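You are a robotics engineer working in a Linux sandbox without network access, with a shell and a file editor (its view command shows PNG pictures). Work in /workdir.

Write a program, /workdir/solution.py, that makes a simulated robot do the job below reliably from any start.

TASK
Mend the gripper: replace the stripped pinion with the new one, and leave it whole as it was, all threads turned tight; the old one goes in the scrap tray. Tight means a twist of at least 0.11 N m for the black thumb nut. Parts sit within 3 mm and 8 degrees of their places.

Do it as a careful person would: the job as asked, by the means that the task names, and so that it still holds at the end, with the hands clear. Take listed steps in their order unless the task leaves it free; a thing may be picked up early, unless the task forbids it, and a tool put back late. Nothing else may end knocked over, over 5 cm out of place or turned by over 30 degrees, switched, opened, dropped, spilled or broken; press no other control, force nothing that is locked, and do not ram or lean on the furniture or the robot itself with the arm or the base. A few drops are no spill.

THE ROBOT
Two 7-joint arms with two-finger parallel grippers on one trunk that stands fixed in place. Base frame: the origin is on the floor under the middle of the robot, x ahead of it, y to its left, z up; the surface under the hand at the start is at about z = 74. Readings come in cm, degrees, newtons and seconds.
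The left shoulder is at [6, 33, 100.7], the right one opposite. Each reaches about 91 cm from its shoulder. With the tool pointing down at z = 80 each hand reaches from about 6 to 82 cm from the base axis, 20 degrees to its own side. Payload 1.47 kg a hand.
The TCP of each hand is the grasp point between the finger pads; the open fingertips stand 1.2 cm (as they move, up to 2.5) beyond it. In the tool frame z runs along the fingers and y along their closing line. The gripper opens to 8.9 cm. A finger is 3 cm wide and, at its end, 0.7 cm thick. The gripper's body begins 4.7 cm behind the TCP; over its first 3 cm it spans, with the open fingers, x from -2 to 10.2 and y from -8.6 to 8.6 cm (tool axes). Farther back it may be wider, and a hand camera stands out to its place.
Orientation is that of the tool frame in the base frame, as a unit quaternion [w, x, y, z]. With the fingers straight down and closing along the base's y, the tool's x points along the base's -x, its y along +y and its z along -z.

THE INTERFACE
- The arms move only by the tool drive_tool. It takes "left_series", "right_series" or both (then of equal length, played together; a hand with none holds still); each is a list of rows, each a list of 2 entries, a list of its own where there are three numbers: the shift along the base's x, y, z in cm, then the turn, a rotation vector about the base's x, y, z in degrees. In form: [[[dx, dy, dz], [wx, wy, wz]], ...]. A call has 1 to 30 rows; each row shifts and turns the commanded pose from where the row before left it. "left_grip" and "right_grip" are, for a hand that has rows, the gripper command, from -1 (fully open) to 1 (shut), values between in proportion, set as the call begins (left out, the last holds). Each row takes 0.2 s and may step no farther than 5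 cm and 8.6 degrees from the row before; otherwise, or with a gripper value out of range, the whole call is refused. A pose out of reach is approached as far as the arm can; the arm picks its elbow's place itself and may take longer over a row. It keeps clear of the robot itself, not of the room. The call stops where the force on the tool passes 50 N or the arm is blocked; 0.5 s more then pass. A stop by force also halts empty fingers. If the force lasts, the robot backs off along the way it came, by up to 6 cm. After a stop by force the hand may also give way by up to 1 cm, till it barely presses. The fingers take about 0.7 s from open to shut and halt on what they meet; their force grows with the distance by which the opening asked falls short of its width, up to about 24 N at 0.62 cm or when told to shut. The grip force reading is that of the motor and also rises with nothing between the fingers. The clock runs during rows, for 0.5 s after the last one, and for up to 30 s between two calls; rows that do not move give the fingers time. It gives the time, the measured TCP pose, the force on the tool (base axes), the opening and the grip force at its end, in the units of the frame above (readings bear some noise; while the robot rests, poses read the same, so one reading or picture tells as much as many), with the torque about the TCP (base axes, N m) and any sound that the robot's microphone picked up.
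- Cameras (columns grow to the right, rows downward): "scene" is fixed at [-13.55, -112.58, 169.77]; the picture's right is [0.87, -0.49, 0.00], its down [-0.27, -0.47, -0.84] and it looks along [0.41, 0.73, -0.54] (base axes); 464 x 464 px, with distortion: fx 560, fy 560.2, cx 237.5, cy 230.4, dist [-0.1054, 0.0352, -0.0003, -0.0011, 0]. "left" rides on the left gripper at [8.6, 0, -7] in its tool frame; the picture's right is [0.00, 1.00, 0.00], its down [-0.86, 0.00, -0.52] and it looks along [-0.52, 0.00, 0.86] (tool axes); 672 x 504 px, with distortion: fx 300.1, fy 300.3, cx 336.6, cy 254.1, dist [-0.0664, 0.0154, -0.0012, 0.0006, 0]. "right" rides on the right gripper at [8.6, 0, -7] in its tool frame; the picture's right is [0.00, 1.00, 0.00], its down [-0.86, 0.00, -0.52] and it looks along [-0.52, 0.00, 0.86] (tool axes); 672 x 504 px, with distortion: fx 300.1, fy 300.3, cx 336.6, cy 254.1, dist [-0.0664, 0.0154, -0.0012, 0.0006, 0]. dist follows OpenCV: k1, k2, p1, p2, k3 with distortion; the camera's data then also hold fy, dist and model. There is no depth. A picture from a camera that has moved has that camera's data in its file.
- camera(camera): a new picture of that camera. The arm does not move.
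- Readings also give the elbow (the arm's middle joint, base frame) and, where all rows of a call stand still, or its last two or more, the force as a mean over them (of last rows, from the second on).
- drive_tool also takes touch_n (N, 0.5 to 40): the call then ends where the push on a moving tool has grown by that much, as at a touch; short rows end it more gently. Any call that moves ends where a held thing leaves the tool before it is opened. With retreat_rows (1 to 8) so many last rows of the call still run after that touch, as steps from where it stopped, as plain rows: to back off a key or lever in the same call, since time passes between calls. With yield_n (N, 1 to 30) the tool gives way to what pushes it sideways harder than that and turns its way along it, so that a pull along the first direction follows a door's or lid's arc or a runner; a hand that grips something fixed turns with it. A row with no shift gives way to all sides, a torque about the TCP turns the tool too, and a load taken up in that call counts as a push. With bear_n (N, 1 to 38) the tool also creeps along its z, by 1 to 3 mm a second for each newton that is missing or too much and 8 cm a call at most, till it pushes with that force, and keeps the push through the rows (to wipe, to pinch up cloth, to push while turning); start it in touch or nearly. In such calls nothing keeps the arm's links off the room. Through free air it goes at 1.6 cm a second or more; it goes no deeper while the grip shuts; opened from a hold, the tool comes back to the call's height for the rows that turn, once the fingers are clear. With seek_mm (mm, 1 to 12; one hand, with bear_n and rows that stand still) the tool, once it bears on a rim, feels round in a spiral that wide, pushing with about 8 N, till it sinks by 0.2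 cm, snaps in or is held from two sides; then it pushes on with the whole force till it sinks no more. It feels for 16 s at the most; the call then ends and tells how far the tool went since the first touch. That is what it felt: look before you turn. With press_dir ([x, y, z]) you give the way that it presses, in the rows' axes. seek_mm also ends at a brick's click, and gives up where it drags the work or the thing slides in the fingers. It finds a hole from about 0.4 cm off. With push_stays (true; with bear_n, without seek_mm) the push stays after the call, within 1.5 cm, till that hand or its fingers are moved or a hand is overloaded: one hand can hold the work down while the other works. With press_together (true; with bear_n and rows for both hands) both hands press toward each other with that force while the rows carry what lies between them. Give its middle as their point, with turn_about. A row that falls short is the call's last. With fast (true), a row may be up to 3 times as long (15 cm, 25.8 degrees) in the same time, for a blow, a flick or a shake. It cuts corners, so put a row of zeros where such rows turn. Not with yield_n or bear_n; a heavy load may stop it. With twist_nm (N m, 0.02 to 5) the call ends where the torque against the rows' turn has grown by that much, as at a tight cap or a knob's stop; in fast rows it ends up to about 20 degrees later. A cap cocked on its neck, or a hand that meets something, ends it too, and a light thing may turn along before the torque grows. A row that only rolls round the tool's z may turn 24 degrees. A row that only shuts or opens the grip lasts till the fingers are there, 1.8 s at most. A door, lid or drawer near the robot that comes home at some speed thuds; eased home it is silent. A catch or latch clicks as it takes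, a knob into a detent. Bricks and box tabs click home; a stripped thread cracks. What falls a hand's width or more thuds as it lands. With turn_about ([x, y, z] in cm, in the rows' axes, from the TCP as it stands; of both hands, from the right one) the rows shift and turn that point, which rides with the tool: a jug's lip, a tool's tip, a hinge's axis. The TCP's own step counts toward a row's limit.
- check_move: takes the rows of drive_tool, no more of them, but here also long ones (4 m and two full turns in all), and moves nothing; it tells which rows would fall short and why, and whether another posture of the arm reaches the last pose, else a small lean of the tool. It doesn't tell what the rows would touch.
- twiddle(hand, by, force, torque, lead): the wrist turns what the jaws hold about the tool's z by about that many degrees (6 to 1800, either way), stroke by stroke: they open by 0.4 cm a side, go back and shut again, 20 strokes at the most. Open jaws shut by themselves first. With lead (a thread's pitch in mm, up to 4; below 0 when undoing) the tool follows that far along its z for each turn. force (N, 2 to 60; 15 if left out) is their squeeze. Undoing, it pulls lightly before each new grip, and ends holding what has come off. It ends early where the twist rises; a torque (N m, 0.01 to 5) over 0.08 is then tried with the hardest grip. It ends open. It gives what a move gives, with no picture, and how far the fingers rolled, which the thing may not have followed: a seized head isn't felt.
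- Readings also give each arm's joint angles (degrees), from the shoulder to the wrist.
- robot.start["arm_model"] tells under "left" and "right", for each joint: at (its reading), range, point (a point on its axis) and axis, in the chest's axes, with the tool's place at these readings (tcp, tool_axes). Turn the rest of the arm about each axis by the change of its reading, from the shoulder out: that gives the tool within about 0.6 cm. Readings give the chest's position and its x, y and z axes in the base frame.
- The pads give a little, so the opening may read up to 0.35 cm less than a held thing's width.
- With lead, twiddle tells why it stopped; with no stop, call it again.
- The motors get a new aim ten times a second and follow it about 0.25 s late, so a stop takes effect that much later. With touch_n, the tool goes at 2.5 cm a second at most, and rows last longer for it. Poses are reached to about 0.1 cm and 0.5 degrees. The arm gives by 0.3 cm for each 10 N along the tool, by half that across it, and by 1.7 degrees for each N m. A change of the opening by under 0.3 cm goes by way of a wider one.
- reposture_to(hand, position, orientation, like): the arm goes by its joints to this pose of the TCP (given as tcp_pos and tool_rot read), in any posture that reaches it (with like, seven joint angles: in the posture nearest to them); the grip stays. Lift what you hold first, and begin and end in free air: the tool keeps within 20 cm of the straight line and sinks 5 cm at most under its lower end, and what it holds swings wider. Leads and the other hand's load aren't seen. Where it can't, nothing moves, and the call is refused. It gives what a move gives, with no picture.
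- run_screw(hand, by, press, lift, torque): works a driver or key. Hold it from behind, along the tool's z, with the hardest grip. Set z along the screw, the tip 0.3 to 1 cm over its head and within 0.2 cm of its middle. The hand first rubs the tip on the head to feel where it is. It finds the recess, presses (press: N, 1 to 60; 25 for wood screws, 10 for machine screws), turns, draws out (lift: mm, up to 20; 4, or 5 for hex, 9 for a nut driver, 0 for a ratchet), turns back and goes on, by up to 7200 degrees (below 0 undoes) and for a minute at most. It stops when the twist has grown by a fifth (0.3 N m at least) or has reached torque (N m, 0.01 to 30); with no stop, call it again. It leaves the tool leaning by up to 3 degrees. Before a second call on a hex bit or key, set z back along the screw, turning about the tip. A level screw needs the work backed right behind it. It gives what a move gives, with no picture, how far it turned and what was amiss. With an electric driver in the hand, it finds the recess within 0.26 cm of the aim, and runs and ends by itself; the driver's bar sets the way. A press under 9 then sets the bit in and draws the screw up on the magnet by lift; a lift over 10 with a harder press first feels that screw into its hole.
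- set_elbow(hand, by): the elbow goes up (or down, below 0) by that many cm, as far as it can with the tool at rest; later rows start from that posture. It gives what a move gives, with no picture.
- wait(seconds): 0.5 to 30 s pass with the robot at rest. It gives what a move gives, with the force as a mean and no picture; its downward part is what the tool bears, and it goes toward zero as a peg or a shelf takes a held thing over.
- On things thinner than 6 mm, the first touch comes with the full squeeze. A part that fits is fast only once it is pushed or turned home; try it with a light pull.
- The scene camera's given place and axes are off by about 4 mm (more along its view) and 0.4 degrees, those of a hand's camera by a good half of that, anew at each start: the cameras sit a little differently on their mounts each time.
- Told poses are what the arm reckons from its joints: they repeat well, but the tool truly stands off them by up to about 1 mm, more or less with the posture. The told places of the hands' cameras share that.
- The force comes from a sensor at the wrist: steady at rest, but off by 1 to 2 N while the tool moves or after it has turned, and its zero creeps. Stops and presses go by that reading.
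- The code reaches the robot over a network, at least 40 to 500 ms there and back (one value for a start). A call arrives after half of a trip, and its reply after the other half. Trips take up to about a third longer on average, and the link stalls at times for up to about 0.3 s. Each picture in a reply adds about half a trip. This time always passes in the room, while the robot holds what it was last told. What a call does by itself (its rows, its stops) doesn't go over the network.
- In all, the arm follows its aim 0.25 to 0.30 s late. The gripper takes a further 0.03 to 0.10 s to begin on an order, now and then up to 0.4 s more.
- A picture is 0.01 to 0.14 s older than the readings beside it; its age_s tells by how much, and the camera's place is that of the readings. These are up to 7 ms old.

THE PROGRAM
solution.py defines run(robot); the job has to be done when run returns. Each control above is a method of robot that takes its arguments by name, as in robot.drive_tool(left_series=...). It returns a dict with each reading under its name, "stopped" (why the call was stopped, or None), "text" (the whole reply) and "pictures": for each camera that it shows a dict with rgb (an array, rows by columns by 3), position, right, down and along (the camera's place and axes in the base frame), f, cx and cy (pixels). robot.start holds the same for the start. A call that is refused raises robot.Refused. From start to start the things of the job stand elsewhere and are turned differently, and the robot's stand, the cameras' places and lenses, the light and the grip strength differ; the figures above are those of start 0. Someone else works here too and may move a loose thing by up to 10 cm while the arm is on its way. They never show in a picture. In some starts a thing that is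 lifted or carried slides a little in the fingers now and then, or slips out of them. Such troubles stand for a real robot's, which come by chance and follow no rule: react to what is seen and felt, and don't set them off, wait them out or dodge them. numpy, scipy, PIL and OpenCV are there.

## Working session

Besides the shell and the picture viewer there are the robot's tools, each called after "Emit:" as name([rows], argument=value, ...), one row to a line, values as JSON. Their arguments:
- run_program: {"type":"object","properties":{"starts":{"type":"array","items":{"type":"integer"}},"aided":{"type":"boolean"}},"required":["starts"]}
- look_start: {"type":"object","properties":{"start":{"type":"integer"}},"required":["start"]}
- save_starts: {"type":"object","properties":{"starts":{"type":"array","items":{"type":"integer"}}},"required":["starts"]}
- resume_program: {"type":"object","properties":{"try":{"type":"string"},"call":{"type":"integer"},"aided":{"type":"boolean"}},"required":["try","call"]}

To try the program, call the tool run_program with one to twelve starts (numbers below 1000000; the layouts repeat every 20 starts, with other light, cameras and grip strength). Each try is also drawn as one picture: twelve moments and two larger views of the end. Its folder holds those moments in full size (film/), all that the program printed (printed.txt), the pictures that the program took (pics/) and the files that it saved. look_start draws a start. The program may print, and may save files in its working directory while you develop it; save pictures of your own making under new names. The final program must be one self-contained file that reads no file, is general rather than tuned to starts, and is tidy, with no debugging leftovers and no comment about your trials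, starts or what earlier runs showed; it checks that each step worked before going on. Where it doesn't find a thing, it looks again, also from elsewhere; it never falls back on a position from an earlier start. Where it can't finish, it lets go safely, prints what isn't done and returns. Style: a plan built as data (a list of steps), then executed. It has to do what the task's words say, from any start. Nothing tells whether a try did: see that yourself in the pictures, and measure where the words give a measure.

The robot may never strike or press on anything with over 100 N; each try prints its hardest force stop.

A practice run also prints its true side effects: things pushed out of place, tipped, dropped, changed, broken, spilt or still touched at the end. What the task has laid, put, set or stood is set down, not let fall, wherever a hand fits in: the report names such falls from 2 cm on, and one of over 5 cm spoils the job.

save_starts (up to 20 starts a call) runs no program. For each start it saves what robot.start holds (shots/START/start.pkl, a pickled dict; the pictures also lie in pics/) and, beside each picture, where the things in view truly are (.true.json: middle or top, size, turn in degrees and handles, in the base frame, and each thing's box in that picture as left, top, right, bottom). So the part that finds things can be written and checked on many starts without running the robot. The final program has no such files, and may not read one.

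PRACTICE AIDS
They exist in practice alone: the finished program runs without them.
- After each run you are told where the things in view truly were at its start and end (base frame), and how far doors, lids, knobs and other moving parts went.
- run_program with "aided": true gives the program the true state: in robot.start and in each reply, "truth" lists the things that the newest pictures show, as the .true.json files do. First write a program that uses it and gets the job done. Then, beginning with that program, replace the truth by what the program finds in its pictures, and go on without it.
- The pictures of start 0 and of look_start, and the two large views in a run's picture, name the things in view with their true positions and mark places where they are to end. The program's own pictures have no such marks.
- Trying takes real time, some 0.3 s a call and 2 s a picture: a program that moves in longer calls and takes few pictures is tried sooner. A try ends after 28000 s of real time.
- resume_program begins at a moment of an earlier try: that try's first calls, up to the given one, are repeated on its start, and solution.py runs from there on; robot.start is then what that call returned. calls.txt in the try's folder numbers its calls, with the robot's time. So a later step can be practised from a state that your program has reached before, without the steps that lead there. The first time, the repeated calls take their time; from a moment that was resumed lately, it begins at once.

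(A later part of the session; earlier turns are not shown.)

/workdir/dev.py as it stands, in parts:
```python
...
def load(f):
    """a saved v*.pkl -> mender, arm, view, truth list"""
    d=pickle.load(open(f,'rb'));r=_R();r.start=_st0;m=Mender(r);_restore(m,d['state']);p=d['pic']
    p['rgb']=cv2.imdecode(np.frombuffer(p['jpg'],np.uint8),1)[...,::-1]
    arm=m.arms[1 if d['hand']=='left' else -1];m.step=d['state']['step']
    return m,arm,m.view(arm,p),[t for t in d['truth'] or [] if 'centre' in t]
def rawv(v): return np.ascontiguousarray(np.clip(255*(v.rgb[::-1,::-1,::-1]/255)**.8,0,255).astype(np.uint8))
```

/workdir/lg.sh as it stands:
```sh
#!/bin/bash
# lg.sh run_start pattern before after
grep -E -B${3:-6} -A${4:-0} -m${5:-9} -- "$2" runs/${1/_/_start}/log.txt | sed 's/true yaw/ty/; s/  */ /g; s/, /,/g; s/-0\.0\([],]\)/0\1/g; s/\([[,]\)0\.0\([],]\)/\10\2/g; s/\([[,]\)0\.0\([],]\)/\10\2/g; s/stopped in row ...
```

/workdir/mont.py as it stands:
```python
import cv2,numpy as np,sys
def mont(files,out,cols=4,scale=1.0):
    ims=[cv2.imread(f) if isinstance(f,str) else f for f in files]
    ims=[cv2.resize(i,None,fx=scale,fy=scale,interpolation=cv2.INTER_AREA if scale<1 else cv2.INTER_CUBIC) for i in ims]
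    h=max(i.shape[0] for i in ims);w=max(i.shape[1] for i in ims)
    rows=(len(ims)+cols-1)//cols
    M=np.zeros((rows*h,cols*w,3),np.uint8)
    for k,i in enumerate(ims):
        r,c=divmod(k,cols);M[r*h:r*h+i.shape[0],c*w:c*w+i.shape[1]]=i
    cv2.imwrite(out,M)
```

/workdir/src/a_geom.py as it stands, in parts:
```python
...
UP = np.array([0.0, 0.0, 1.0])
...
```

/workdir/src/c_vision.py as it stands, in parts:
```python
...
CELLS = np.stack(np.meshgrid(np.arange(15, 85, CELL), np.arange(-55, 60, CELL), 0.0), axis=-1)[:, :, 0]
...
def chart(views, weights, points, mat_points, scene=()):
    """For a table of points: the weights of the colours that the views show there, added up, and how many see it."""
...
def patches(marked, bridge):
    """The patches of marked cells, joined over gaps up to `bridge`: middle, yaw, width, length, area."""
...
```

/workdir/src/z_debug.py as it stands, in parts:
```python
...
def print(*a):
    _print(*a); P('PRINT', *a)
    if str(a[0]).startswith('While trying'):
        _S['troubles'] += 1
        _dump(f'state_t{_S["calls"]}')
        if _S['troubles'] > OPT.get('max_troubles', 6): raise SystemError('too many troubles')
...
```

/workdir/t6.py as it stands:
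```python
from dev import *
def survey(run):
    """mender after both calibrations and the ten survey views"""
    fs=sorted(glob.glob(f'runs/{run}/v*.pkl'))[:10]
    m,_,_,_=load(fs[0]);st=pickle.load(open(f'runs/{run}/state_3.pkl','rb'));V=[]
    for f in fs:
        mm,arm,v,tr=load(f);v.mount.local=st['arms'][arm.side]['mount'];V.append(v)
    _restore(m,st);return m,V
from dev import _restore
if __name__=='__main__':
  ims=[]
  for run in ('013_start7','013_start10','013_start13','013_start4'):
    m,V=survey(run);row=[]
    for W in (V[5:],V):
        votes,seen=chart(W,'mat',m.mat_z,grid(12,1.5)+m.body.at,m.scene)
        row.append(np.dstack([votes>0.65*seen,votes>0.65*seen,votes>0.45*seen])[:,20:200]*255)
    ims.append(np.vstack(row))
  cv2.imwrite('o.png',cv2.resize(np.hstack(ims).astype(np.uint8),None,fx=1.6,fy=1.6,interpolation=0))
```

```bash
cd /workdir && cp -r src src_015; ./lg.sh 015_16 "STEP 8" 0 32 1; echo ....; ./lg.sh 015_16 "STEP 11" 0 32 1
```

```text
=== STEP 8 lift off the cover call 209 t 452.1
#210 453.9 r n1 d[0,0,0,0,0,0] {grip: -1.0} -> [58.36,-0.82,80.35] [89.9,-33.0,-0.1] F [0.2,0.4,0.2] Tz 0.02 g 8.88 0.1 j7 95.6 
#211 455.7 r n5 d[-0.03,-4.36,6.71,0,0,0] -> [58.3,-5.17,87.06] [89.9,-33.0,-0.1] F [0.3,0.1,0.3] Tz 0.03 g 8.88 0.1 j7 93.1 
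#212 460.1 r n18 d[-22.21,-34.98,12.82,-31.54,-8.38,30.07] -> [36.1,-40.07,99.82] [120.0,0,-0.2] F [0.7,0,0.3] Tz -0.01 g 8.88 0.0 j7 35.8 
#213 reposture_to right [-5.6,-33.4,-6.1,141.9,-3.6,71.4,50.5] None
#214 465.6 l n15 d[14.46,-13.87,5.26,0.02,-0.06,-89.87] -> [58.1,3.04,88.32] [180.0,0,-0.1] F [0.1,1.0,-0.3] Tz 0.01 g 2.96 0.1 j7 36.7 
#215 466.7 l n1 d[0,0,0,0,0,0] {grip: -0.21} -> [58.1,3.07,88.32] [180.0,0,-0.1] F [0.1,0.6,-0.6] Tz 0.0 g 5.36 0.1 j7 36.8 
#216 camera left
 sight gripper body True [58.25 2.76 74.78 -0.07 -0.02 -0.01] err [-0.06 -0.04 0.01] ty -90.0 tilt 0 sup [0.94]
 sight cover True [-0. 0.03 0.02 0.05 0.19 0.09] err [-0.06 -0.01 0.03] ty -90.0 tilt 0 sup [0.76]
#217 468.9 l n4 d[0.11,-0.26,-3.03,-0.05,0,-0.14] -> [58.26,2.84,85.31] [180.0,0,-0.1] F [0.2,0.6,-0.3] Tz 0.0 g 5.36 0.0 j7 37.4 
#218 471.4 l n8 d[-0.01,-0.02,-2.47,-0.05,0,-0.01] {touch_n: 4} -> [58.28,2.81,82.83] [180.0,0,-0.1] F [0,0,0.1] Tz 0.0 g 5.36 0.0 j7 37.8 
#219 473.1 l n1 d[0,0,0,0,0,0] {grip: 1.0} -> [58.25,2.76,82.86] [180.0,-0.3,0.2] F [0.2,0,0] Tz 0.0 g 4.0 27.6 j7 37.5 
#220 camera left
 hold cover [ -0.1 0.03 -2.97 179.96 -0.21 0.24] err [-0.11 -0.02 0.04] ty -90.0 tilt 0 sup [0.68]
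#221 476.1 l n9 d[0,0,1.9,0,0,0] {touch_n: 5} -> [58.22,2.77,84.78] [180.0,-0.3,0.2] F [0,-0.1,-0.5] Tz 0.0 g 4.0 27.8 j7 37.1 
#222 check every row is in reach
 parking_place [-10.85 23.24 0.01 -90. ] sup []
#223 480.8 l n17 d[-10.87,23.11,-3.45,-0.14,0.14,90.02] -> [47.31,25.87,81.33] [-90.3,-0.1,0.1] F [-0.3,-1.0,0.2] Tz 0.0 g 4.0 27.8 j7 99.8 
#224 camera left
 sight_load cover [ -0.1 0.03 -2.97 179.96 -0.21 0.24] now 0.72 err [-0.05 0.05 -0.02] ty 0.0 tilt 0 sup [0.72]
#225 482.5 l n2 d[0.02,0.01,0,-0.05,0.03,0.13] -> [47.37,25.97,81.36] [-89.8,-0.4,0.4] F [-0.3,-1.0,0] Tz 0.0 g 4.0 27.8 j7 99.6 
#226 484.7 l n7 d[0,-0.03,-2.84,0.08,0.16,-0.06] {touch_n: 4} -> [47.38,25.88,78.5] [-89.8,-0.1,0.2] F [0.2,-0.5,-0.4] Tz 0.0 g 4.0 28.2 j7 100.4 
#227 487.4 l n17 d[0,0,-1.5,0,0,0] {touch_n: 2} -> [47.38,25.88,77.81] [-89.8,-0.1,0.1] F [-0.2,-0.1,0] Tz 0.0 g 4.0 27.9 j7 100.5 row 10: TOUCH
#228 488.6 l n1 d[0,0,0,0,0,0] {grip: -0.21} -> [47.39,25.88,77.8] [-89.8,-0.1,0.1] F [-0.1,-0.1,-0.2] Tz 0.0 g 5.4 0.1 j7 100.5 
#229 490.4 l n5 d[0,0,5.5,0,0,0] -> [47.39,25.89,83.31] [-89.8,-0.1,0.1] F [0.1,-0.3,-0.1] Tz 0.0 g 5.4 0.1 j7 100.0 
#230 camera left
 sight cover True [47.31 25.94 74.79 90.18 -0.02 0.02] err [-0.09 0.04 0.02] ty 0.0 tilt 0 sup [0.81]
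=== STEP 9 put the stripped pinion in the scrap tray call 230 t 490.4
#231 494.3 l n13 d[-11.38,14.1,16.48,0.16,-0.01,-30.06] -> [36.0,40.0,99.78] [-120.0,0,0] F [0.1,0.4,-0.3] Tz 0.0 g 5.4 0.1 j7 54.2 
#232 reposture_to left [-5.4,-33.6,-6.3,142.0,-3.8,71.5,50.5] None
#233 500.3 r n20 d[22.2,42.79,-11.57,0,0.06,-30.07] -> [58.31,2.85,88.16] [89.8,0.2,-0.1] F [0.8,0.1,0.3] Tz 0.0 g 8.88 0.0 j7 131.8 
#234 501.6 r n1 d[0,0,0,0,0,0] {grip: 0.33} -> [58.31,2.8,88.22] [89.8,0.2,-0.1] F [0.5,0.1,0.1] Tz 0.01 g 3.04 0.0 j7 131.8 
....
=== STEP 11 fit the cover call 312 t 637.2
#313 642.6 r n20 d[-22.67,-42.82,12.95,0,0,-59.54] -> [35.96,-39.97,99.81] [119.7,-0.2,0.1] F [-0.1,0.4,-0.1] Tz 0.0 g 8.88 0.0 j7 42.5 
#314 reposture_to right [-5.4,-33.4,-6.4,141.8,-3.7,71.7,50.6] None
#315 649.9 l n26 d[11.31,-14.06,-16.56,0,0,-149.82] -> [47.38,25.96,83.22] [90.1,-0.1,0.1] F [0.5,-0.5,-0.1] Tz 0.0 g 5.4 0.1 j7 -81.2 
#316 camera left
 sight cover True [47.3 25.93 74.8 90.1 0.01 0.07] err [-0.1 0.03 0.03] ty 0.0 tilt 0 sup [0.73]
#317 652.1 l n4 d[-0.04,-0.02,-3.03,-0.03,-0.03,-0.04] -> [47.38,25.92,80.25] [90.1,-0.1,0.1] F [0.4,-0.7,-0.1] Tz -0.01 g 5.4 0.1 j7 -82.7 
#318 654.5 l n8 d[-0.03,0,-2.48,-0.03,-0.03,0.01] {touch_n: 4} -> [47.4,25.93,77.73] [90.1,-0.1,0.1] F [-0.2,0,-0.1] Tz 0.0 g 5.4 0.0 j7 -84.4 
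#319 655.9 l n1 d[0,0,0,0,0,0] {grip: 1.0} -> [47.4,25.93,77.75] [90.1,-0.1,0.1] F [-0.2,0,0] Tz 0.01 g 0.0 23.2 j7 -84.4 
PRINT While trying to fit the cover: the cover is not between the fingers as it should be
#320 657.3 l n1 d[0,0,0,0,0,0] {grip: 0.44} -> [47.4,25.93,77.75] [90.1,-0.1,0.1] F [0,0.1,0] Tz 0.0 g 2.48 0.1 j7 -84.4 
#321 660.5 l n12 d[0.01,-0.01,5.5,0,0,0] {touch_n: 15} -> [47.4,25.9,83.26] [90.1,-0.2,0] F [0.2,-0.2,-0.3] Tz -0.01 g 2.48 0.1 j7 -81.0 
#322 666.5 l n26 d[-11.3,14.08,16.55,0,0,149.9] -> [36.17,40.03,99.76] [-119.9,0.2,-0.1] F [0,0.4,-0.2] Tz 0.0 g 2.48 0.1 j7 50.9 
#323 reposture_to left [-5.1,-33.5,-6.5,141.9,-4.0,71.4,50.8] None
#324 671.0 l n13 d[11.23,-14.09,-8.99,-0.08,-0.06,65.24] -> [47.29,25.94,90.84] [-54.7,0.2,-0.2] F [0,-0.6,0.5] Tz -0.01 g 2.48 0.1 j7 133.2 
#325 672.4 l n1 d[0,0,0,0,0,0] {grip: -1.0} -> [47.28,25.93,90.82] [-54.7,0.2,-0.2] F [-0.2,-0.7,0.3] Tz -0.01 g 8.88 0.1 j7 133.2 
#326 camera left
#327 674.4 l n4 d[0,0,0,-0.16,0,-90.0] -> [47.29,25.97,90.84] [-144.8,-0.3,0] F [0.2,0.7,-0.4] Tz 0.0 g 8.88 0.1 j7 43.4 
#328 camera left
#329 676.3 l n4 d[0,0,0,-0.16,0,-90.0] -> [47.32,25.95,90.84] [124.9,-0.1,0.1] F [0.4,0.6,-0.3] Tz 0.0 g 8.88 0.2 j7 -46.2 
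#330 camera left
#331 678.5 l n4 d[0,0,0,-0.16,0,-90.0] -> [47.28,25.91,90.83] [35.0,-0.1,0] F [-0.7,-1.4,0.5] Tz -0.01 g 8.88 0.0 j7 -135.6 
#332 camera left
 identify cover False False [47.3 25.93 74.8 90.1 0.01 0.07] tilt 0 rel [-11.4 23.09 -0.03] err [-1.4 -5.47 0.03] ty 3.0 tilt 0 sup [0.34,0.34,0.35,0.36,0.37,0.39,0.43,0.45]
#333 689.3 l n8 d[7.06,-21.39,-0.02,-0.02,-0.1,-20.78] -> [54.32,4.51,90.75] [14.5,-0.2,0.1] F [-0.8,-1.8,0.8] Tz -0.01 g 8.88 0.0 j7 -130.7 
#334 camera left
#335 691.3 l n4 d[0,0,0,-0.13,-0.09,90.0] -> [54.34,4.49,90.77] [104.5,0,0] F [-0.1,0.1,-0.2] Tz -0.01 g 8.88 0.0 j7 -43.9 
#336 camera left
#337 693.2 l n4 d[0,0,0,-0.13,-0.09,90.0] -> [54.37,4.54,90.79] [-165.4,0,0.1] F [0.1,0.9,-0.3] Tz 0.0 g 8.88 0.0 j7 43.0 
#338 camera left
#339 695.2 l n4 d[0,0,0,-0.13,-0.09,90.0] -> [54.35,4.54,90.79] [-75.5,-0.1,0.1] F [-0.2,-0.4,0.2] Tz -0.01 g 8.88 0.1 j7 129.8 
#340 camera left
 identify cover False False [47.3 25.93 74.8 90.1 0.01 0.07] tilt 0 rel [-11.4 23.09 -0.03] err [-1.4 -5.47 0.03] ty 3.0 tilt 0 sup [0.28,0.28,0.29,0.3,0.32,0.37,0.41,0.46]
```

View /workdir/runs/015_start16/film.png

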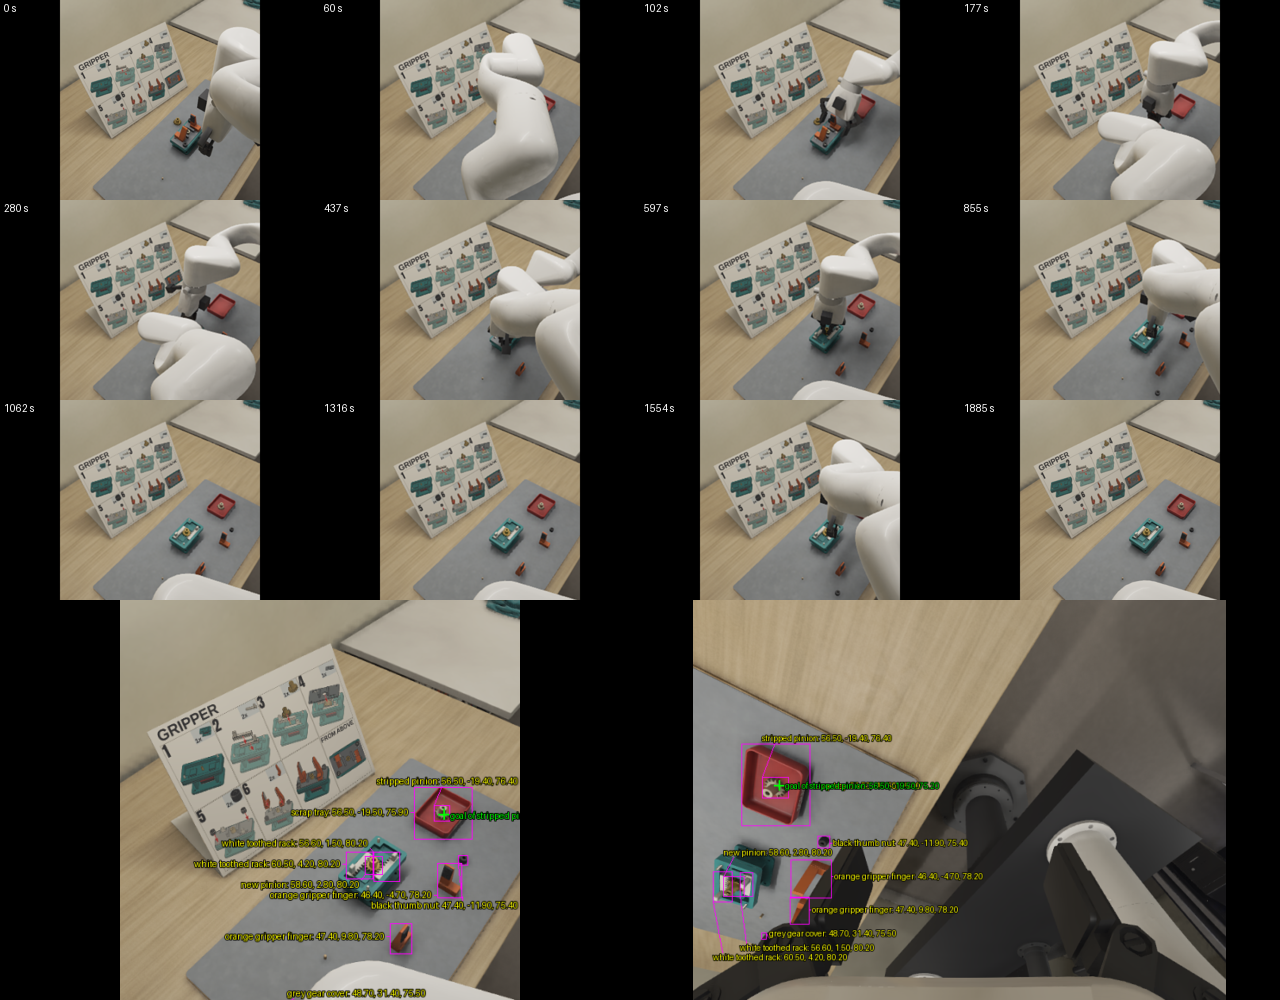

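```bash
cd /workdir && cat dev.py && cat t7.py
```

```text
import pickle,glob,json,sys,time,os
for f in sorted(glob.glob('src/[a-y]_*.py')): exec(compile(open(f).read(),f,'exec'))
from mont import mont
np.set_printoptions(precision=2,suppress=True,linewidth=200)
six=lambda T:np.r_[T[:3,3],Rotation.from_matrix(T[:3,:3]).as_euler('ZYX',degrees=True)]
def pic(f): return list(pickle.load(open(f+'.pkl','rb'))['pictures'].values())[0]
def draw(v,things,scene=(),sc=3,pad=15,crop=True):
    im=cv2.resize(np.clip(255*(v.rgb[...,::-1]/255)**.7,0,255).astype(np.uint8),None,fx=sc,fy=sc,interpolation=cv2.INTER_CUBIC);al=[]
    for t in things:
        _,px,n=v.edges(t,[*things,*scene])
        if not len(px):continue
        off,s=v.match(px,n,1.5);al.append(px)
        for p,o,w in zip(px,off,s): cv2.circle(im,tuple(np.round((p+.5)*sc-.5).astype(int)),1,(0,255,0) if w>.2 and abs(o)<.7 else (0,0,255),-1)
    if not al or not crop: return np.ascontiguousarray(im[::-1,::-1])
    al=np.vstack(al);a=(np.maximum(al.min(0)-pad,0)*sc).astype(int);b=((al.max(0)+pad)*sc).astype(int)
    return np.ascontiguousarray(im[a[1]:b[1],a[0]:b[0]][::-1,::-1])
class _R: pass
_dbg=open('src/z_debug.py').read()
exec(_dbg[_dbg.index('def _restore'):_dbg.index('def _dump')])
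_st0=pickle.load(open('shots/8/start.pkl','rb'))
def load(f):
    """a saved v*.pkl -> mender, arm, view, truth list"""
    d=pickle.load(open(f,'rb'));r=_R();r.start=_st0;m=Mender(r);_restore(m,d['state']);p=d['pic']
    p['rgb']=cv2.imdecode(np.frombuffer(p['jpg'],np.uint8),1)[...,::-1]
    arm=m.arms[1 if d['hand']=='left' else -1];m.step=d['state']['step']
    return m,arm,m.view(arm,p),[t for t in d['truth'] or [] if 'centre' in t]
def rawv(v): return np.ascontiguousarray(np.clip(255*(v.rgb[::-1,::-1,::-1]/255)**.8,0,255).astype(np.uint8))
from t6 import *
import dev
L=[];_w=dev.Bench.weigh
def w(s,*a):
    r=_w(s,*a);L.append(r);return r
dev.Bench.weigh=w
for run in sys.argv[1:]:
    m,V=survey(run)
    for p in (m.fingers[1],m.nuts[1],m.new_pinion,m.tray,m.body):
        T0=p.pose.copy();par=p.parent;p.lost=True;t=time.time();L.clear()
        seat=p.seat
        if par: p.seat=pose([30,0,0])
        ok=m.identify(V[5:9],p,m.body.at);p.seat=seat
        f=lambda T:(round(float(length(carry(T,p.shape.middle)-carry(T0,p.shape.middle))),2),round(length(turn_between(T0,T)) if p.period else tilt_of(T)))
        R=sorted([(round(float(s),2),*f(T)) for s,T in L],reverse=True)
        print(run,p.name,ok,f(p.pose),'best',R[:1],'wrong',[r for r in R if r[1]>.4 or 20<r[2]<(160 if p.kind=='nut' else 999)][:3],len(R),round(time.time()-t,1))
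        p.put(T0,par);p.lost=False
```

```bash
cd /workdir && cat mont.py && cat > /tmp/a.py <<'EOF'
from dev import *
ims=[];V=[]
for n in (316,326,328,330,332):
    m,arm,v,tr=load(f'runs/015_start16/v{n:04d}.pkl');ims.append(rawv(v));V.append(v)
V=V[1:]
votes,seen=chart(V,{'outline':1},CELLS+UP*(m.mat_z+.3),m.mat_points,m.scene)
marked=(votes>0.45*seen)&(votes>1.3)&m.near_mat
im=np.dstack([marked*255,votes/4*255,seen/4*255]).astype(np.uint8).transpose(1,0,2)[::-1,::-1]
ims.append(cv2.resize(im,(672,409)))
print([(p[0],round(p[4])) for p in sorted(patches(marked,3.3),key=lambda p:-p[4])[:5]])
cv2.imwrite('/tmp/m.png',np.vstack([np.hstack([cv2.resize(i,(560,420)) for i in ims[k:k+3]]) for k in (0,3)]))
EOF
PYTHONPATH=. python3 /tmp/a.py
```

```text
import cv2,numpy as np,sys
def mont(files,out,cols=4,scale=1.0):
    ims=[cv2.imread(f) if isinstance(f,str) else f for f in files]
    ims=[cv2.resize(i,None,fx=scale,fy=scale,interpolation=cv2.INTER_AREA if scale<1 else cv2.INTER_CUBIC) for i in ims]
    h=max(i.shape[0] for i in ims);w=max(i.shape[1] for i in ims)
    rows=(len(ims)+cols-1)//cols
    M=np.zeros((rows*h,cols*w,3),np.uint8)
    for k,i in enumerate(ims):
        r,c=divmod(k,cols);M[r*h:r*h+i.shape[0],c*w:c*w+i.shape[1]]=i
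    cv2.imwrite(out,M)Traceback (most recent call last):
  File "/tmp/a.py", line 1, in <module>
    from dev import *
  File "/workdir/dev.py", line 2, in <module>
    for f in sorted(glob.glob('src/[a-y]_*.py')): exec(compile(open(f).read(),f,'exec'))
                                                  ~~~~^^^^^^^^^^^^^^^^^^^^^^^^^^^^^^^^^^
  File "src/a_geom.py", line 11, in <module>
    import cv2
ModuleNotFoundError: No module named 'cv2'
```

View /tmp/m.png

```text
The path /tmp/m.png does not exist. Please provide a valid path.
```

```bash
cd /workdir && python3 - < /tmp/a.py
```

```text
[(array([54.45, 10.4 ,  0.  ]), 405), (array([64.8, 15.5,  0. ]), 0), (array([65.1, 30.8,  0. ]), 0)]
```

View /tmp/m.png

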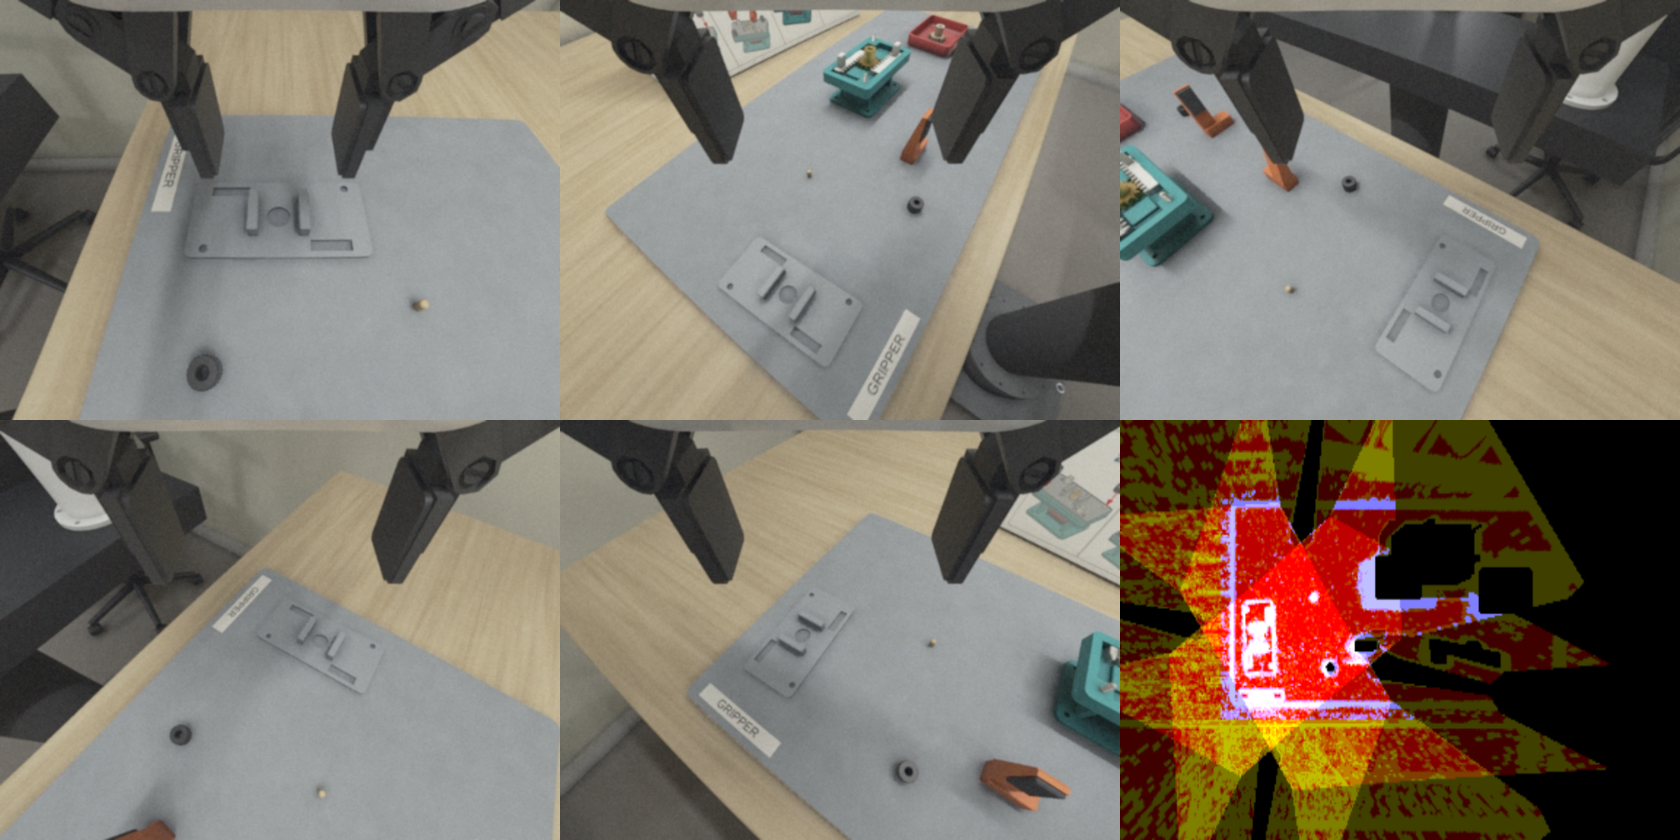

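```bash
cd /workdir && ./lg.sh 015_17 "slipped" 9 52 1 | cut -c1-170
```

```text
#105 224.7 r n15 d[-0.01,0.03,-5.49,0,-0.06,-0.02] {touch_n: 4} -> [43.03,-10.43,85.07] [89.2,0,0.2] F [-0.1,-0.2,0.1] Tz 0.01 g 4.0 0.1 j7 124.1 
#106 225.9 r n1 d[0,0,0,0,0,0] {grip: 1.0} -> [43.02,-10.43,85.09] [89.2,0,0.2] F [-0.1,-0.1,0] Tz 0.01 g 1.8 21.6 j7 124.1 
#107 camera right
 hold right finger [ 0.05 -0.08 -4.71 89.66 0.02 0.02] err [-0.11 -0.02 0.08] ty -91.0 tilt 0 sup [0.72]
#108 230.2 r n15 d[0,0,1.6,0,0,0] {touch_n: 25} -> [43.03,-10.4,86.58] [89.2,0,0.2] F [0,0,-0.4] Tz -0.01 g 1.8 22.3 j7 123.1 heard: pop
#109 check every row is in reach
 parking_place [-10.9 -8.47 0.01 90.34] sup []
#110 233.9 r n11 d[-11.01,-5.06,-3.59,0.02,0,1.3] -> [32.25,-15.18,84.02] [90.3,-0.6,-0.2] F [-0.4,0,1.1] Tz 0.0 g 0.0 16.4 j7 112.5 heard: thud | row 11: the held thing 
#111 235.1 r n1 d[0,0,0,0,0,0] {grip: 0.33} -> [32.32,-15.15,84.18] [90.3,-0.7,-0.2] F [0.4,-0.2,2.9] Tz -0.01 g 2.99 0.0 j7 112.5 
PRINT While trying to pull off the right finger: the right finger has slipped from the hand
#112 236.3 r n1 d[0,0,0,0,0,0] {grip: 0.15} -> [32.39,-15.13,84.21] [90.3,-0.7,-0.2] F [0.1,-0.2,2.9] Tz -0.01 g 3.81 0.1 j7 112.5 
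#113 239.6 r n12 d[-0.02,-0.07,5.5,0,0,0] {touch_n: 15} -> [32.3,-15.27,89.54] [90.3,-0.7,-0.2] F [0.2,0.2,0] Tz 0.0 g 3.81 0.1 j7 111.3 
#114 243.0 r n13 d[3.77,-25.68,10.3,-0.66,-0.01,29.68] -> [36.06,-40.99,99.76] [120.0,0.1,-0.1] F [0.1,0,0.2] Tz 0.0 g 3.81 0.0 j7 52.4 
#115 reposture_to right [-5.8,-33.2,-7.5,141.7,-4.3,71.2,49.4] None
#116 245.6 l n1 d[0,0,0,0,0,0] {grip: -1.0} -> [43.13,-3.33,80.46] [-90.3,-33.3,0] F [-0.1,0.2,0.1] Tz 0.0 g 8.89 0.1 j7 81.2 
#117 247.3 l n5 d[0.02,4.39,6.69,0,0,0] -> [43.16,1.07,87.11] [-90.3,-33.3,0] F [0.1,-0.1,0] Tz -0.03 g 8.89 0.0 j7 81.0 
#118 251.8 l n18 d[-7.14,38.88,12.83,31.61,-8.54,-29.78] -> [35.96,39.93,99.94] [-120.2,-0.4,0.2] F [-0.8,0.3,0] Tz -0.01 g 8.89 0.1 j7 41.5 
#119 reposture_to left [-5.5,-33.6,-6.5,141.9,-3.4,71.7,50.1] None
#120 256.6 r n13 d[-3.68,25.88,-8.98,0.03,0.03,-40.78] -> [32.32,-15.07,90.81] [79.3,-0.1,0.1] F [0.2,0.2,0.1] Tz 0.02 g 3.81 0.0 j7 117.6 
#121 258.0 r n1 d[0,0,0,0,0,0] {grip: -1.0} -> [32.32,-15.09,90.81] [79.3,-0.2,0] F [0.3,0.2,0.1] Tz 0.01 g 8.89 0.1 j7 117.6 
#122 camera right
#123 260.1 r n4 d[0,0,0,0.05,-0.06,90.0] -> [32.37,-15.08,90.81] [169.6,0,0] F [0,-0.3,0.2] Tz -0.02 g 8.89 0.0 j7 36.3 
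#124 camera right
#125 262.2 r n4 d[0,0,0,0.05,-0.06,90.0] -> [32.34,-15.16,90.85] [-100.6,0.1,0.1] F [-0.1,0.2,0.1] Tz 0.01 g 8.89 0.0 j7 -46.5 
#126 camera right
#127 264.3 r n4 d[0,0,0,0.05,-0.06,90.0] -> [32.31,-15.12,90.84] [-10.4,-0.1,0] F [0.6,1.2,-0.9] Tz 0.05 g 8.89 0.0 j7 -129.4 
#128 camera right
 identify right finger True False [32.15 1.83 74.81 -0.69 -0.06 0.14] tilt 0 rel [-10.86 8.76 0. ] err [-0.08 0.01 0.02] ty 90.0 tilt 0 sup [0.82,0.82,0.82,0.82,0.84,0.84
#129 288.2 r n30 d[3.41,-24.01,9.0,-0.01,0.02,-212.87] -> [35.8,-39.02,99.87] [136.0,0,-0.1] F [0.3,-0.2,0.4] Tz -0.01 g 8.89 0.0 j7 30.2 
#130 289.6 r n3 d[0.26,-1.85,0,0,0,-16.37] -> [35.97,-40.83,99.86] [120.2,-0.1,-0.1] F [0.2,-0.2,0.3] Tz 0.01 g 8.89 0.0 j7 42.3 
#131 reposture_to right [-6.1,-33.3,-7.2,141.6,-4.1,71.5,49.3] None
#132 294.9 l n16 d[-3.84,-38.14,-9.05,0.16,0.03,25.05] -> [32.08,1.79,90.84] [-95.1,0,-0.2] F [-0.8,-0.2,0] Tz 0.0 g 8.89 0.0 j7 126.5 
#133 camera left
#134 297.1 l n4 d[0,0,0,-0.1,0,-90.0] -> [32.09,1.78,90.77] [174.6,0.1,-0.1] F [-0.9,0.9,0.1] Tz -0.01 g 8.89 0.0 j7 39.1 
#135 camera left
#136 299.2 l n4 d[0,0,0,-0.1,0,-90.0] -> [32.12,1.81,90.81] [84.7,-0.2,0.1] F [-0.8,-0.2,0.1] Tz 0.0 g 8.89 0.1 j7 -49.3 
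#137 camera left
#138 301.2 l n4 d[0,0,0,-0.1,0,-90.0] -> [32.17,1.79,90.79] [-5.0,0,0.2] F [-0.7,-1.7,-0.1] Tz 0.02 g 8.89 0.1 j7 -137.8 
#139 camera left
 identify right finger True False [ 32.33 -15.54 74.81 -179.11 -0.01 0.2 ] tilt 0 rel [-10.68 -8.61 0. ] err [ 0.15 -0.14 0.02] ty -89.0 tilt 0 sup [0.87,0.87,0.87,0.87,0
=== STEP 6 undo the right nut call 139 t 301.2
#140 317.1 l n30 d[9.67,-0.66,-0.02,0.02,0.01,242.19] -> [41.73,1.25,90.78] [-122.7,0,-0.2] F [-1.1,0.4,0.2] Tz -0.02 g 8.89 0.1 j7 100.7 
#141 318.9 l n5 d[1.29,-0.09,0,-0.01,0,32.29] -> [42.99,1.17,90.8] [-90.6,0,-0.2] F [-0.6,-0.4,0.2] Tz -0.01 g 8.89 0.1 j7 132.1 
#142 319.9 l n1 d[0,0,0,0,0,0] {grip: -1.0} -> [42.99,1.17,90.81] [-90.6,0,-0.2] F [-0.7,-0.4,0] Tz -0.02 g 8.89 0.0 j7 132.0 
#143 camera left
 sight gripper body True [43.2 -7.08 74.83 -0.32 -0.02 0.04] err [ 0.09 -0.08 0.05] ty -90.0 tilt 0 sup [0.81]
#144 322.6 l n6 d[0.19,-1.4,-5.59,-33.0,0.2,0.3] -> [43.22,-0.28,85.15] [-90.4,-33.0,0.1] F [0.6,-0.1,0.1] Tz -0.06 g 8.89 0.1 j7 78.0 
#145 326.0 l n13 d[-0.01,-3.12,-4.76,0.01,0.04,0] {touch_n: 5} -> [43.19,-3.42,80.39] [-90.4,-33.1,0.2] F [-0.3,0.3,0.3] Tz 0.02 g 8.89 0.0 j7 74.8 
#146 328.0 l n1 d[0,0,0,0,0,0] {grip: 1.0} -> [43.19,-3.4,80.41] [-90.5,-33.1,0.1] F [-0.9,0.5,0.6] Tz -0.04 g 7.0 21.7 j7 74.9 
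#147 329.2 l n2 d[0,0,-0.2,0,0,0] {touch_n: 15} -> [43.2,-3.39,80.4] [-90.5,-33.2,0] F [-2.1,2.4,5.8] Tz -0.2 g 7.0 22.0 j7 74.8 
#148 333.0 r n15 d[9.48,29.0,-11.41,-0.03,0.03,-30.38] -> [45.39,-11.9,88.44] [89.5,-0.1,-0.1] F [0.3,0.4,0] Tz 0.0 g 8.89 0.1 j7 119.5 
#149 334.7 r n1 d[0,0,0,0,0,0] {grip: 0.33} -> [45.37,-11.91,88.48] [89.5,-0.1,-0.2] F [0.5,0.4,-0.2] Tz 0.01 g 2.97 0.0 j7 119.5 
#150 camera right
 sight gripper body True [43.09 -7.06 74.8 -0.51 -0.01 0.03] err [-0.11 -0.06 0.03] ty -91.0 tilt 0 sup [0.9]
 sight right nut True [ 0. 0. -0.07 0. -0.03 0.01] err [-0.06 -0.08 -0.07] ty -90.0 tilt 0 sup [0.86]
#151 336.7 r n3 d[-0.09,0.01,-3.33,-0.03,0.03,0] -> [45.34,-11.89,85.11] [89.5,-0.1,-0.1] F [0.2,0.5,0] Tz 0.0 g 2.97 0.0 j7 121.4 
#152 camera right
 sight gripper body True [43.1 -7.05 74.81 -0.53 0.04 0.05] err [-0.1 -0.05 0.03] ty -91.0 tilt 0 sup [0.93]
 sight right nut True [ 0.01 0. -0.05 0. 0.07 0.01] err [-0.05 -0.08 -0.05] ty -91.0 tilt 0 sup [0.83]
#153 339.7 r n7 d[0.02,0.01,-0.01,-0.02,0.04,-41.6] -> [45.3,-11.92,85.04] [47.9,0,0.1] F [0.4,0.6,-0.3] Tz 0.02 g 2.97 0.0 j7 162.5 
#154 342.0 r n7 d[0.03,0.02,-2.17,-0.04,-0.02,0.03] {touch_n: 4} -> [45.34,-11.88,82.98] [48.2,0,0.1] F [0,0.2,0] Tz 0.0 g 2.97 0.1 j7 163.7 
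#155 344.5 r n7 d[0,0,0,0,0,132.03] {grip: 1.0} -> [45.48,-11.84,82.98] [-179.5,0.3,-0.1] F [2.0,-0.1,0.9] Tz -0.05 g 1.43 21.5 j7 33.7 
```

```bash
cd /workdir && ./lg.sh 015_3 "is not where" 10 22 1 | cut -c1-170; ./lg.sh 015_3 "do not agree" 16 30 1 | grep -v camera| cut -c1-170
```

```text
#615 camera right
 sight_load right finger [ 0.04 0.06 -4.73 91.17 0.09 0.25] now 0.66 err [-0.08 0.16 -0. ] ty -92.0 tilt 0 sup [0.79]
 sight gripper body True [48.05 3.43 74.79 -1.39 0.01 -0. ] err [-0.05 0.03 0.01] ty -91.0 tilt 0 sup [0.74]
#616 1241.9 r n4 d[0.01,0,-0.36,-0.1,0.05,-0.25] -> [48.02,-0.14,86.48] [87.6,-0.2,0.1] F [0,-0.1,-0.4] Tz 0.0 g 1.79 27.9 j7 136.2 
#617 1246.1 r n19 d[0.02,0,-1.76,0,0.01,-0.05] {touch_n: 2.5} -> [48.06,-0.11,85.09] [87.6,-0.2,0.1] F [0.1,0,-0.3] Tz 0.01 g 1.79 28.2 j7 137.4 heard: snap | row 17: TOU
#618 1247.2 r n1 d[0,0,0,0,0,0] {grip: 0.1} -> [48.07,-0.11,85.11] [87.4,-0.2,0.1] F [-0.1,0.2,0.1] Tz 0.0 g 4.0 0.0 j7 137.4 
#619 1249.0 r n5 d[0,0,5.5,0,0,0] -> [48.04,-0.08,90.65] [87.6,-0.2,0.1] F [-0.4,0,0.1] Tz 0.01 g 4.0 0.0 j7 135.7 
#620 camera right
 sight gripper body True [48.03 3.42 74.78 -1.02 0.02 -0.01] err [-0.07 0.02 0. ] ty -91.0 tilt 0 sup [0.9]
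 sight right finger False [-0.03 0.07 0.09 0.12 0.02 0.01] err [-0.28 0.07 0.05] ty -92.0 tilt 3 sup [0.47]
PRINT While trying to press on the right finger: the right finger is not where it was
#621 1253.9 r n17 d[-12.05,-39.88,9.17,-0.21,-0.15,32.5] -> [36.0,-39.96,99.77] [119.9,0.1,0.2] F [-0.5,0.2,0.3] Tz -0.01 g 4.0 0.1 j7 52.9 
#622 reposture_to right [-5.0,-33.5,-6.5,141.9,-4.1,71.6,51.0] None
#623 1256.1 l n1 d[0,0,0,0,0,0] {grip: -1.0} -> [48.15,6.96,80.37] [-90.9,-33.5,-0.1] F [-0.7,0.3,0.2] Tz 0.06 g 8.88 0.1 j7 69.7 
#624 1257.9 l n5 d[0.08,4.42,6.67,0,0,0] -> [48.17,11.37,87.09] [-90.9,-33.5,-0.1] F [-0.5,0,0.4] Tz 0.04 g 8.88 0.0 j7 70.7 
#625 1261.6 l n15 d[-12.14,28.73,12.84,31.68,-8.68,-29.44] -> [35.99,40.09,99.87] [-120.4,-0.4,-0.2] F [0.1,-0.5,-0.1] Tz 0.01 g 8.88 0.1 j7 39.1 
#626 reposture_to left [-5.4,-33.4,-6.5,141.7,-3.7,71.8,50.0] None
#627 1267.3 r n17 d[12.0,39.94,-9.0,0.06,-0.07,-36.83] -> [47.99,0,90.76] [83.2,-0.2,0] F [-0.2,0,0.3] Tz -0.01 g 4.0 0.0 j7 141.8 
#628 1268.6 r n1 d[0,0,0,0,0,0] {grip: -1.0} -> [47.99,-0.01,90.78] [83.2,-0.2,-0.2] F [-0.3,0.1,0.3] Tz 0.0 g 8.88 0.1 j7 141.8 
#629 camera right
#630 1270.5 r n4 d[0,0,0,-0.01,-0.1,90.0] -> [48.0,-0.03,90.78] [173.5,0,-0.1] F [-0.9,0.3,0.5] Tz 0.0 g 8.88 0.0 j7 55.8 
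#631 camera right
#632 1272.6 r n4 d[0,0,0,-0.01,-0.1,90.0] -> [48.06,-0.07,90.79] [-96.6,0.3,0.2] F [-0.5,0,0.5] Tz 0.0 g 8.88 0.1 j7 -27.8 
#633 camera right
#634 1274.7 r n4 d[0,0,0,-0.01,-0.1,90.0] -> [48.11,-0.05,90.82] [-6.8,0.2,0] F [1.1,-0.5,-0.1] Tz 0.0 g 8.88 0.0 j7 -108.5 
#635 camera right
 identify right finger True True [ 48.05 -0.08 80.28 177.25 -3.15 0.49] tilt 3 rel [ 0.03 -3.51 5.5 ] err [-0.03 0.08 0.03] ty -92.0 tilt 3 sup [0.85,0.85,0.85,0.85,0.85,
#636 1303.7 r n30 d[-10.75,-35.84,9.01,0.01,0.03,-209.03] -> [37.33,-35.93,99.78] [144.1,-0.1,-0.3] F [-0.6,0.3,0.6] Tz -0.01 g 8.88 0.0 j7 54.6 
#637 1305.3 r n4 d[-1.24,-4.13,0,0,0,-24.12] -> [36.08,-40.03,99.8] [119.8,0,0] F [-0.6,0,0.2] Tz -0.01 g 8.88 0.0 j7 70.4 
#638 reposture_to right [-5.7,-33.6,-6.1,142.0,-3.6,71.3,50.5] None
#639 1313.5 l n14 d[12.18,-28.61,-9.04,0.13,-0.13,29.14] -> [48.09,11.45,90.75] [-91.0,0,-0.2] F [0,-0.5,-0.2] Tz 0.02 g 8.88 0.0 j7 117.8 
#640 1314.5 l n1 d[0,0,0,0,0,0] {grip: -1.0} -> [48.11,11.4,90.78] [-91.0,-0.1,-0.2] F [0.2,-0.6,-0.1] Tz 0.01 g 8.88 0.0 j7 117.8 
#641 camera left
#17 37.0 r n22 d[0,0,-2.1,0,0,0] {touch_n: 2} -> [38.46,-10.9,77.32] [90.1,-0.1,0.1] F [-0.2,0,-0.1] Tz 0.0 g 1.76 0.0 j7 96.6 row 9: TOUCH
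#18 38.4 r n3 d[0,0,3.5,0,0,0] -> [38.38,-10.85,80.82] [90.1,-0.1,0.1] F [0.2,-0.1,-0.4] Tz 0.0 g 1.76 0.1 j7 103.2 
#19 43.3 r n17 d[-2.39,-29.12,18.97,-0.02,-0.04,29.97] -> [35.95,-40.03,99.73] [120.0,0.1,-0.1] F [-0.4,-0.1,0] Tz 0.0 g 1.76 0.1 j7 31.6 
#20 reposture_to right [-5.6,-33.8,-6.3,142.2,-3.6,71.2,50.3] None
#21 51.7 l n17 d[11.94,-36.92,-9.31,0.03,0.03,39.48] -> [47.83,2.99,90.49] [-80.8,0,0.3] F [-0.2,-1.0,0.1] Tz 0.01 g 8.88 0.0 j7 140.9 
#23 53.7 l n4 d[0,0,0,0.2,0.02,-90.0] -> [47.94,3.04,90.5] [-170.9,0.2,0] F [-0.1,-1.4,-0.3] Tz 0.01 g 8.88 0.0 j7 52.9 
#25 55.7 l n4 d[0,0,0,0.2,0.02,-90.0] -> [47.95,3.08,90.48] [99.1,0.3,-0.2] F [0.3,-1.2,-0.3] Tz 0.01 g 8.88 0.1 j7 -32.5 
#27 57.6 l n4 d[0,0,0,0.2,0.02,-90.0] -> [47.85,2.92,90.53] [9.2,-0.2,-0.2] F [0.2,-0.5,0.1] Tz 0.01 g 8.88 0.1 j7 -112.5 
#29 65.6 l n30 d[-1.52,7.59,-1.59,-0.04,-0.03,244.12] -> [46.44,10.54,88.99] [-106.5,-0.2,0.1] F [0.2,-1.1,0.1] Tz 0.02 g 8.88 0.1 j7 105.2 
#30 67.0 l n3 d[-0.1,0.51,-0.11,0.01,0,16.27] -> [46.31,10.97,88.9] [-90.2,-0.2,0.2] F [0.2,-1.2,-0.1] Tz 0.01 g 8.88 0.0 j7 120.7 
#32 70.1 l n1 d[0,0,0,0,0,0] {grip: -1.0} -> [46.32,10.96,88.89] [-90.3,-0.2,0.2] F [-0.2,-1.1,0] Tz 0.02 g 8.88 0.0 j7 120.6 
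#33 73.5 l n13 d[-0.02,0.02,5.5,0,0,0] {touch_n: 15} -> [46.26,11.02,94.36] [-90.3,-0.2,0.2] F [0.6,-0.1,-0.1] Tz 0.0 g 8.88 0.0 j7 117.8 
#34 77.0 l n13 d[-10.28,28.93,5.46,0.08,0.05,-29.8] -> [36.0,39.91,99.88] [-120.0,0.2,0.1] F [0.3,-0.7,-0.3] Tz 0.01 g 8.88 0.1 j7 45.4 
#35 reposture_to left [-5.7,-33.7,-6.0,142.1,-3.6,71.4,50.5] None
#36 82.5 l n17 d[12.25,-36.79,-9.04,-0.07,0.06,39.77] -> [48.23,3.11,90.77] [-80.4,0,0.2] F [0.3,-0.1,0.6] Tz 0.01 g 8.88 0.0 j7 140.9 
#38 84.5 l n4 d[0,0,0,0.1,0.01,-90.0] -> [48.24,3.16,90.8] [-170.6,0,-0.2] F [0.7,-0.8,0] Tz 0.02 g 8.88 0.1 j7 53.1 
#40 86.6 l n4 d[0,0,0,0.1,0.01,-90.0] -> [48.19,3.04,90.83] [99.7,0,-0.2] F [0.4,-0.6,-0.1] Tz 0.0 g 8.88 0.1 j7 -31.7 
#42 88.8 l n4 d[0,0,0,0.1,0.01,-90.0] -> [48.25,3.12,90.78] [9.6,0,-0.1] F [0.4,1.2,0.3] Tz -0.01 g 8.88 0.2 j7 -113.1 
 identify gripper body True False [48.21 3.21 74.79 -0.19 0.13 0.36] tilt 0 rel [0. 0. 0.] err [0.22 0.19 0.01] ty -90.0 tilt 0 sup [0.22,0.22,0.26,0.38,0.5,0.51,0.58,0.6
#44 96.1 l n2 d[-0.03,0.06,-0.29,-0.01,0.06,0.09] -> [48.19,3.16,90.47] [9.8,0,-0.1] F [0.5,0.7,-0.1] Tz -0.01 g 8.88 0.0 j7 -112.2 
#46 98.2 l n4 d[0,0,0,-0.01,0.07,90.0] -> [48.22,3.18,90.51] [100.0,0.2,-0.1] F [0.3,0,-0.4] Tz 0.0 g 8.88 0.1 j7 -31.9 
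#48 100.1 l n4 d[0,0,0,-0.01,0.07,90.0] -> [48.17,3.16,90.51] [-169.8,0,0.1] F [0.4,-0.8,0.2] Tz 0.01 g 8.88 0.1 j7 54.1 
#50 102.1 l n4 d[0,0,0,-0.01,0.07,90.0] -> [48.23,3.19,90.51] [-79.8,-0.2,0] F [0.7,0,0.3] Tz 0.01 g 8.88 0.1 j7 140.7 
#52 105.1 l n4 d[-2.2,7.76,-1.69,0.05,0,-9.96] -> [46.01,10.95,88.8] [-89.8,-0.2,0] F [0.5,-0.5,0] Tz 0.01 g 8.88 0.1 j7 120.4 
 identify scrap tray True False [ 46.56 -19.69 74.79 0.3 0.17 -0.21] tilt 0 rel [ -1.44 -22.61 -0. ] err [ 0.07 -0.19 -0.09] ty -90.0 tilt 0 sup [0.24,0.8,0.8,0.81,0.81,0
 identify new pinion True False [49.37 14.94 74.79 0.18 0.03 0.05] tilt 0 rel [ 1.37 12.02 0. ] err [-0.03 -0.06 -0.01] ty 60.0 tilt 0 sup [0.81,0.81]
#54 112.9 l n8 d[-7.61,6.05,-8.0,0.06,0,0.05] -> [38.38,17.05,80.81] [-90.3,-0.2,0] F [0.6,-0.3,0.4] Tz 0.01 g 8.88 0.2 j7 113.7 
#55 114.5 l n1 d[0,0,0,0,0,0] {grip: 0.6} -> [38.38,17.05,80.83] [-90.3,-0.2,0] F [0.3,0,0.2] Tz 0.01 g 1.76 0.0 j7 113.7 
#56 116.6 l n7 d[0.01,-0.02,-2.91,0.06,0,0.13] {touch_n: 4} -> [38.43,17.02,77.96] [-89.8,-0.1,-0.1] F [0,-0.2,0] Tz 0.0 g 1.76 0.0 j7 117.7 
#57 119.1 l n22 d[0,0,-2.1,0,0,0] {touch_n: 2} -> [38.41,17.0,77.31] [-89.8,-0.1,-0.1] F [0.4,-0.2,0] Tz 0.0 g 1.76 0.0 j7 118.7 row 9: TOUCH
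#58 120.5 l n3 d[0,0,3.5,0,0,0] -> [38.39,17.05,80.79] [-89.8,-0.2,0] F [0,-0.1,-0.7] Tz -0.01 g 1.76 0.0 j7 114.2 
```

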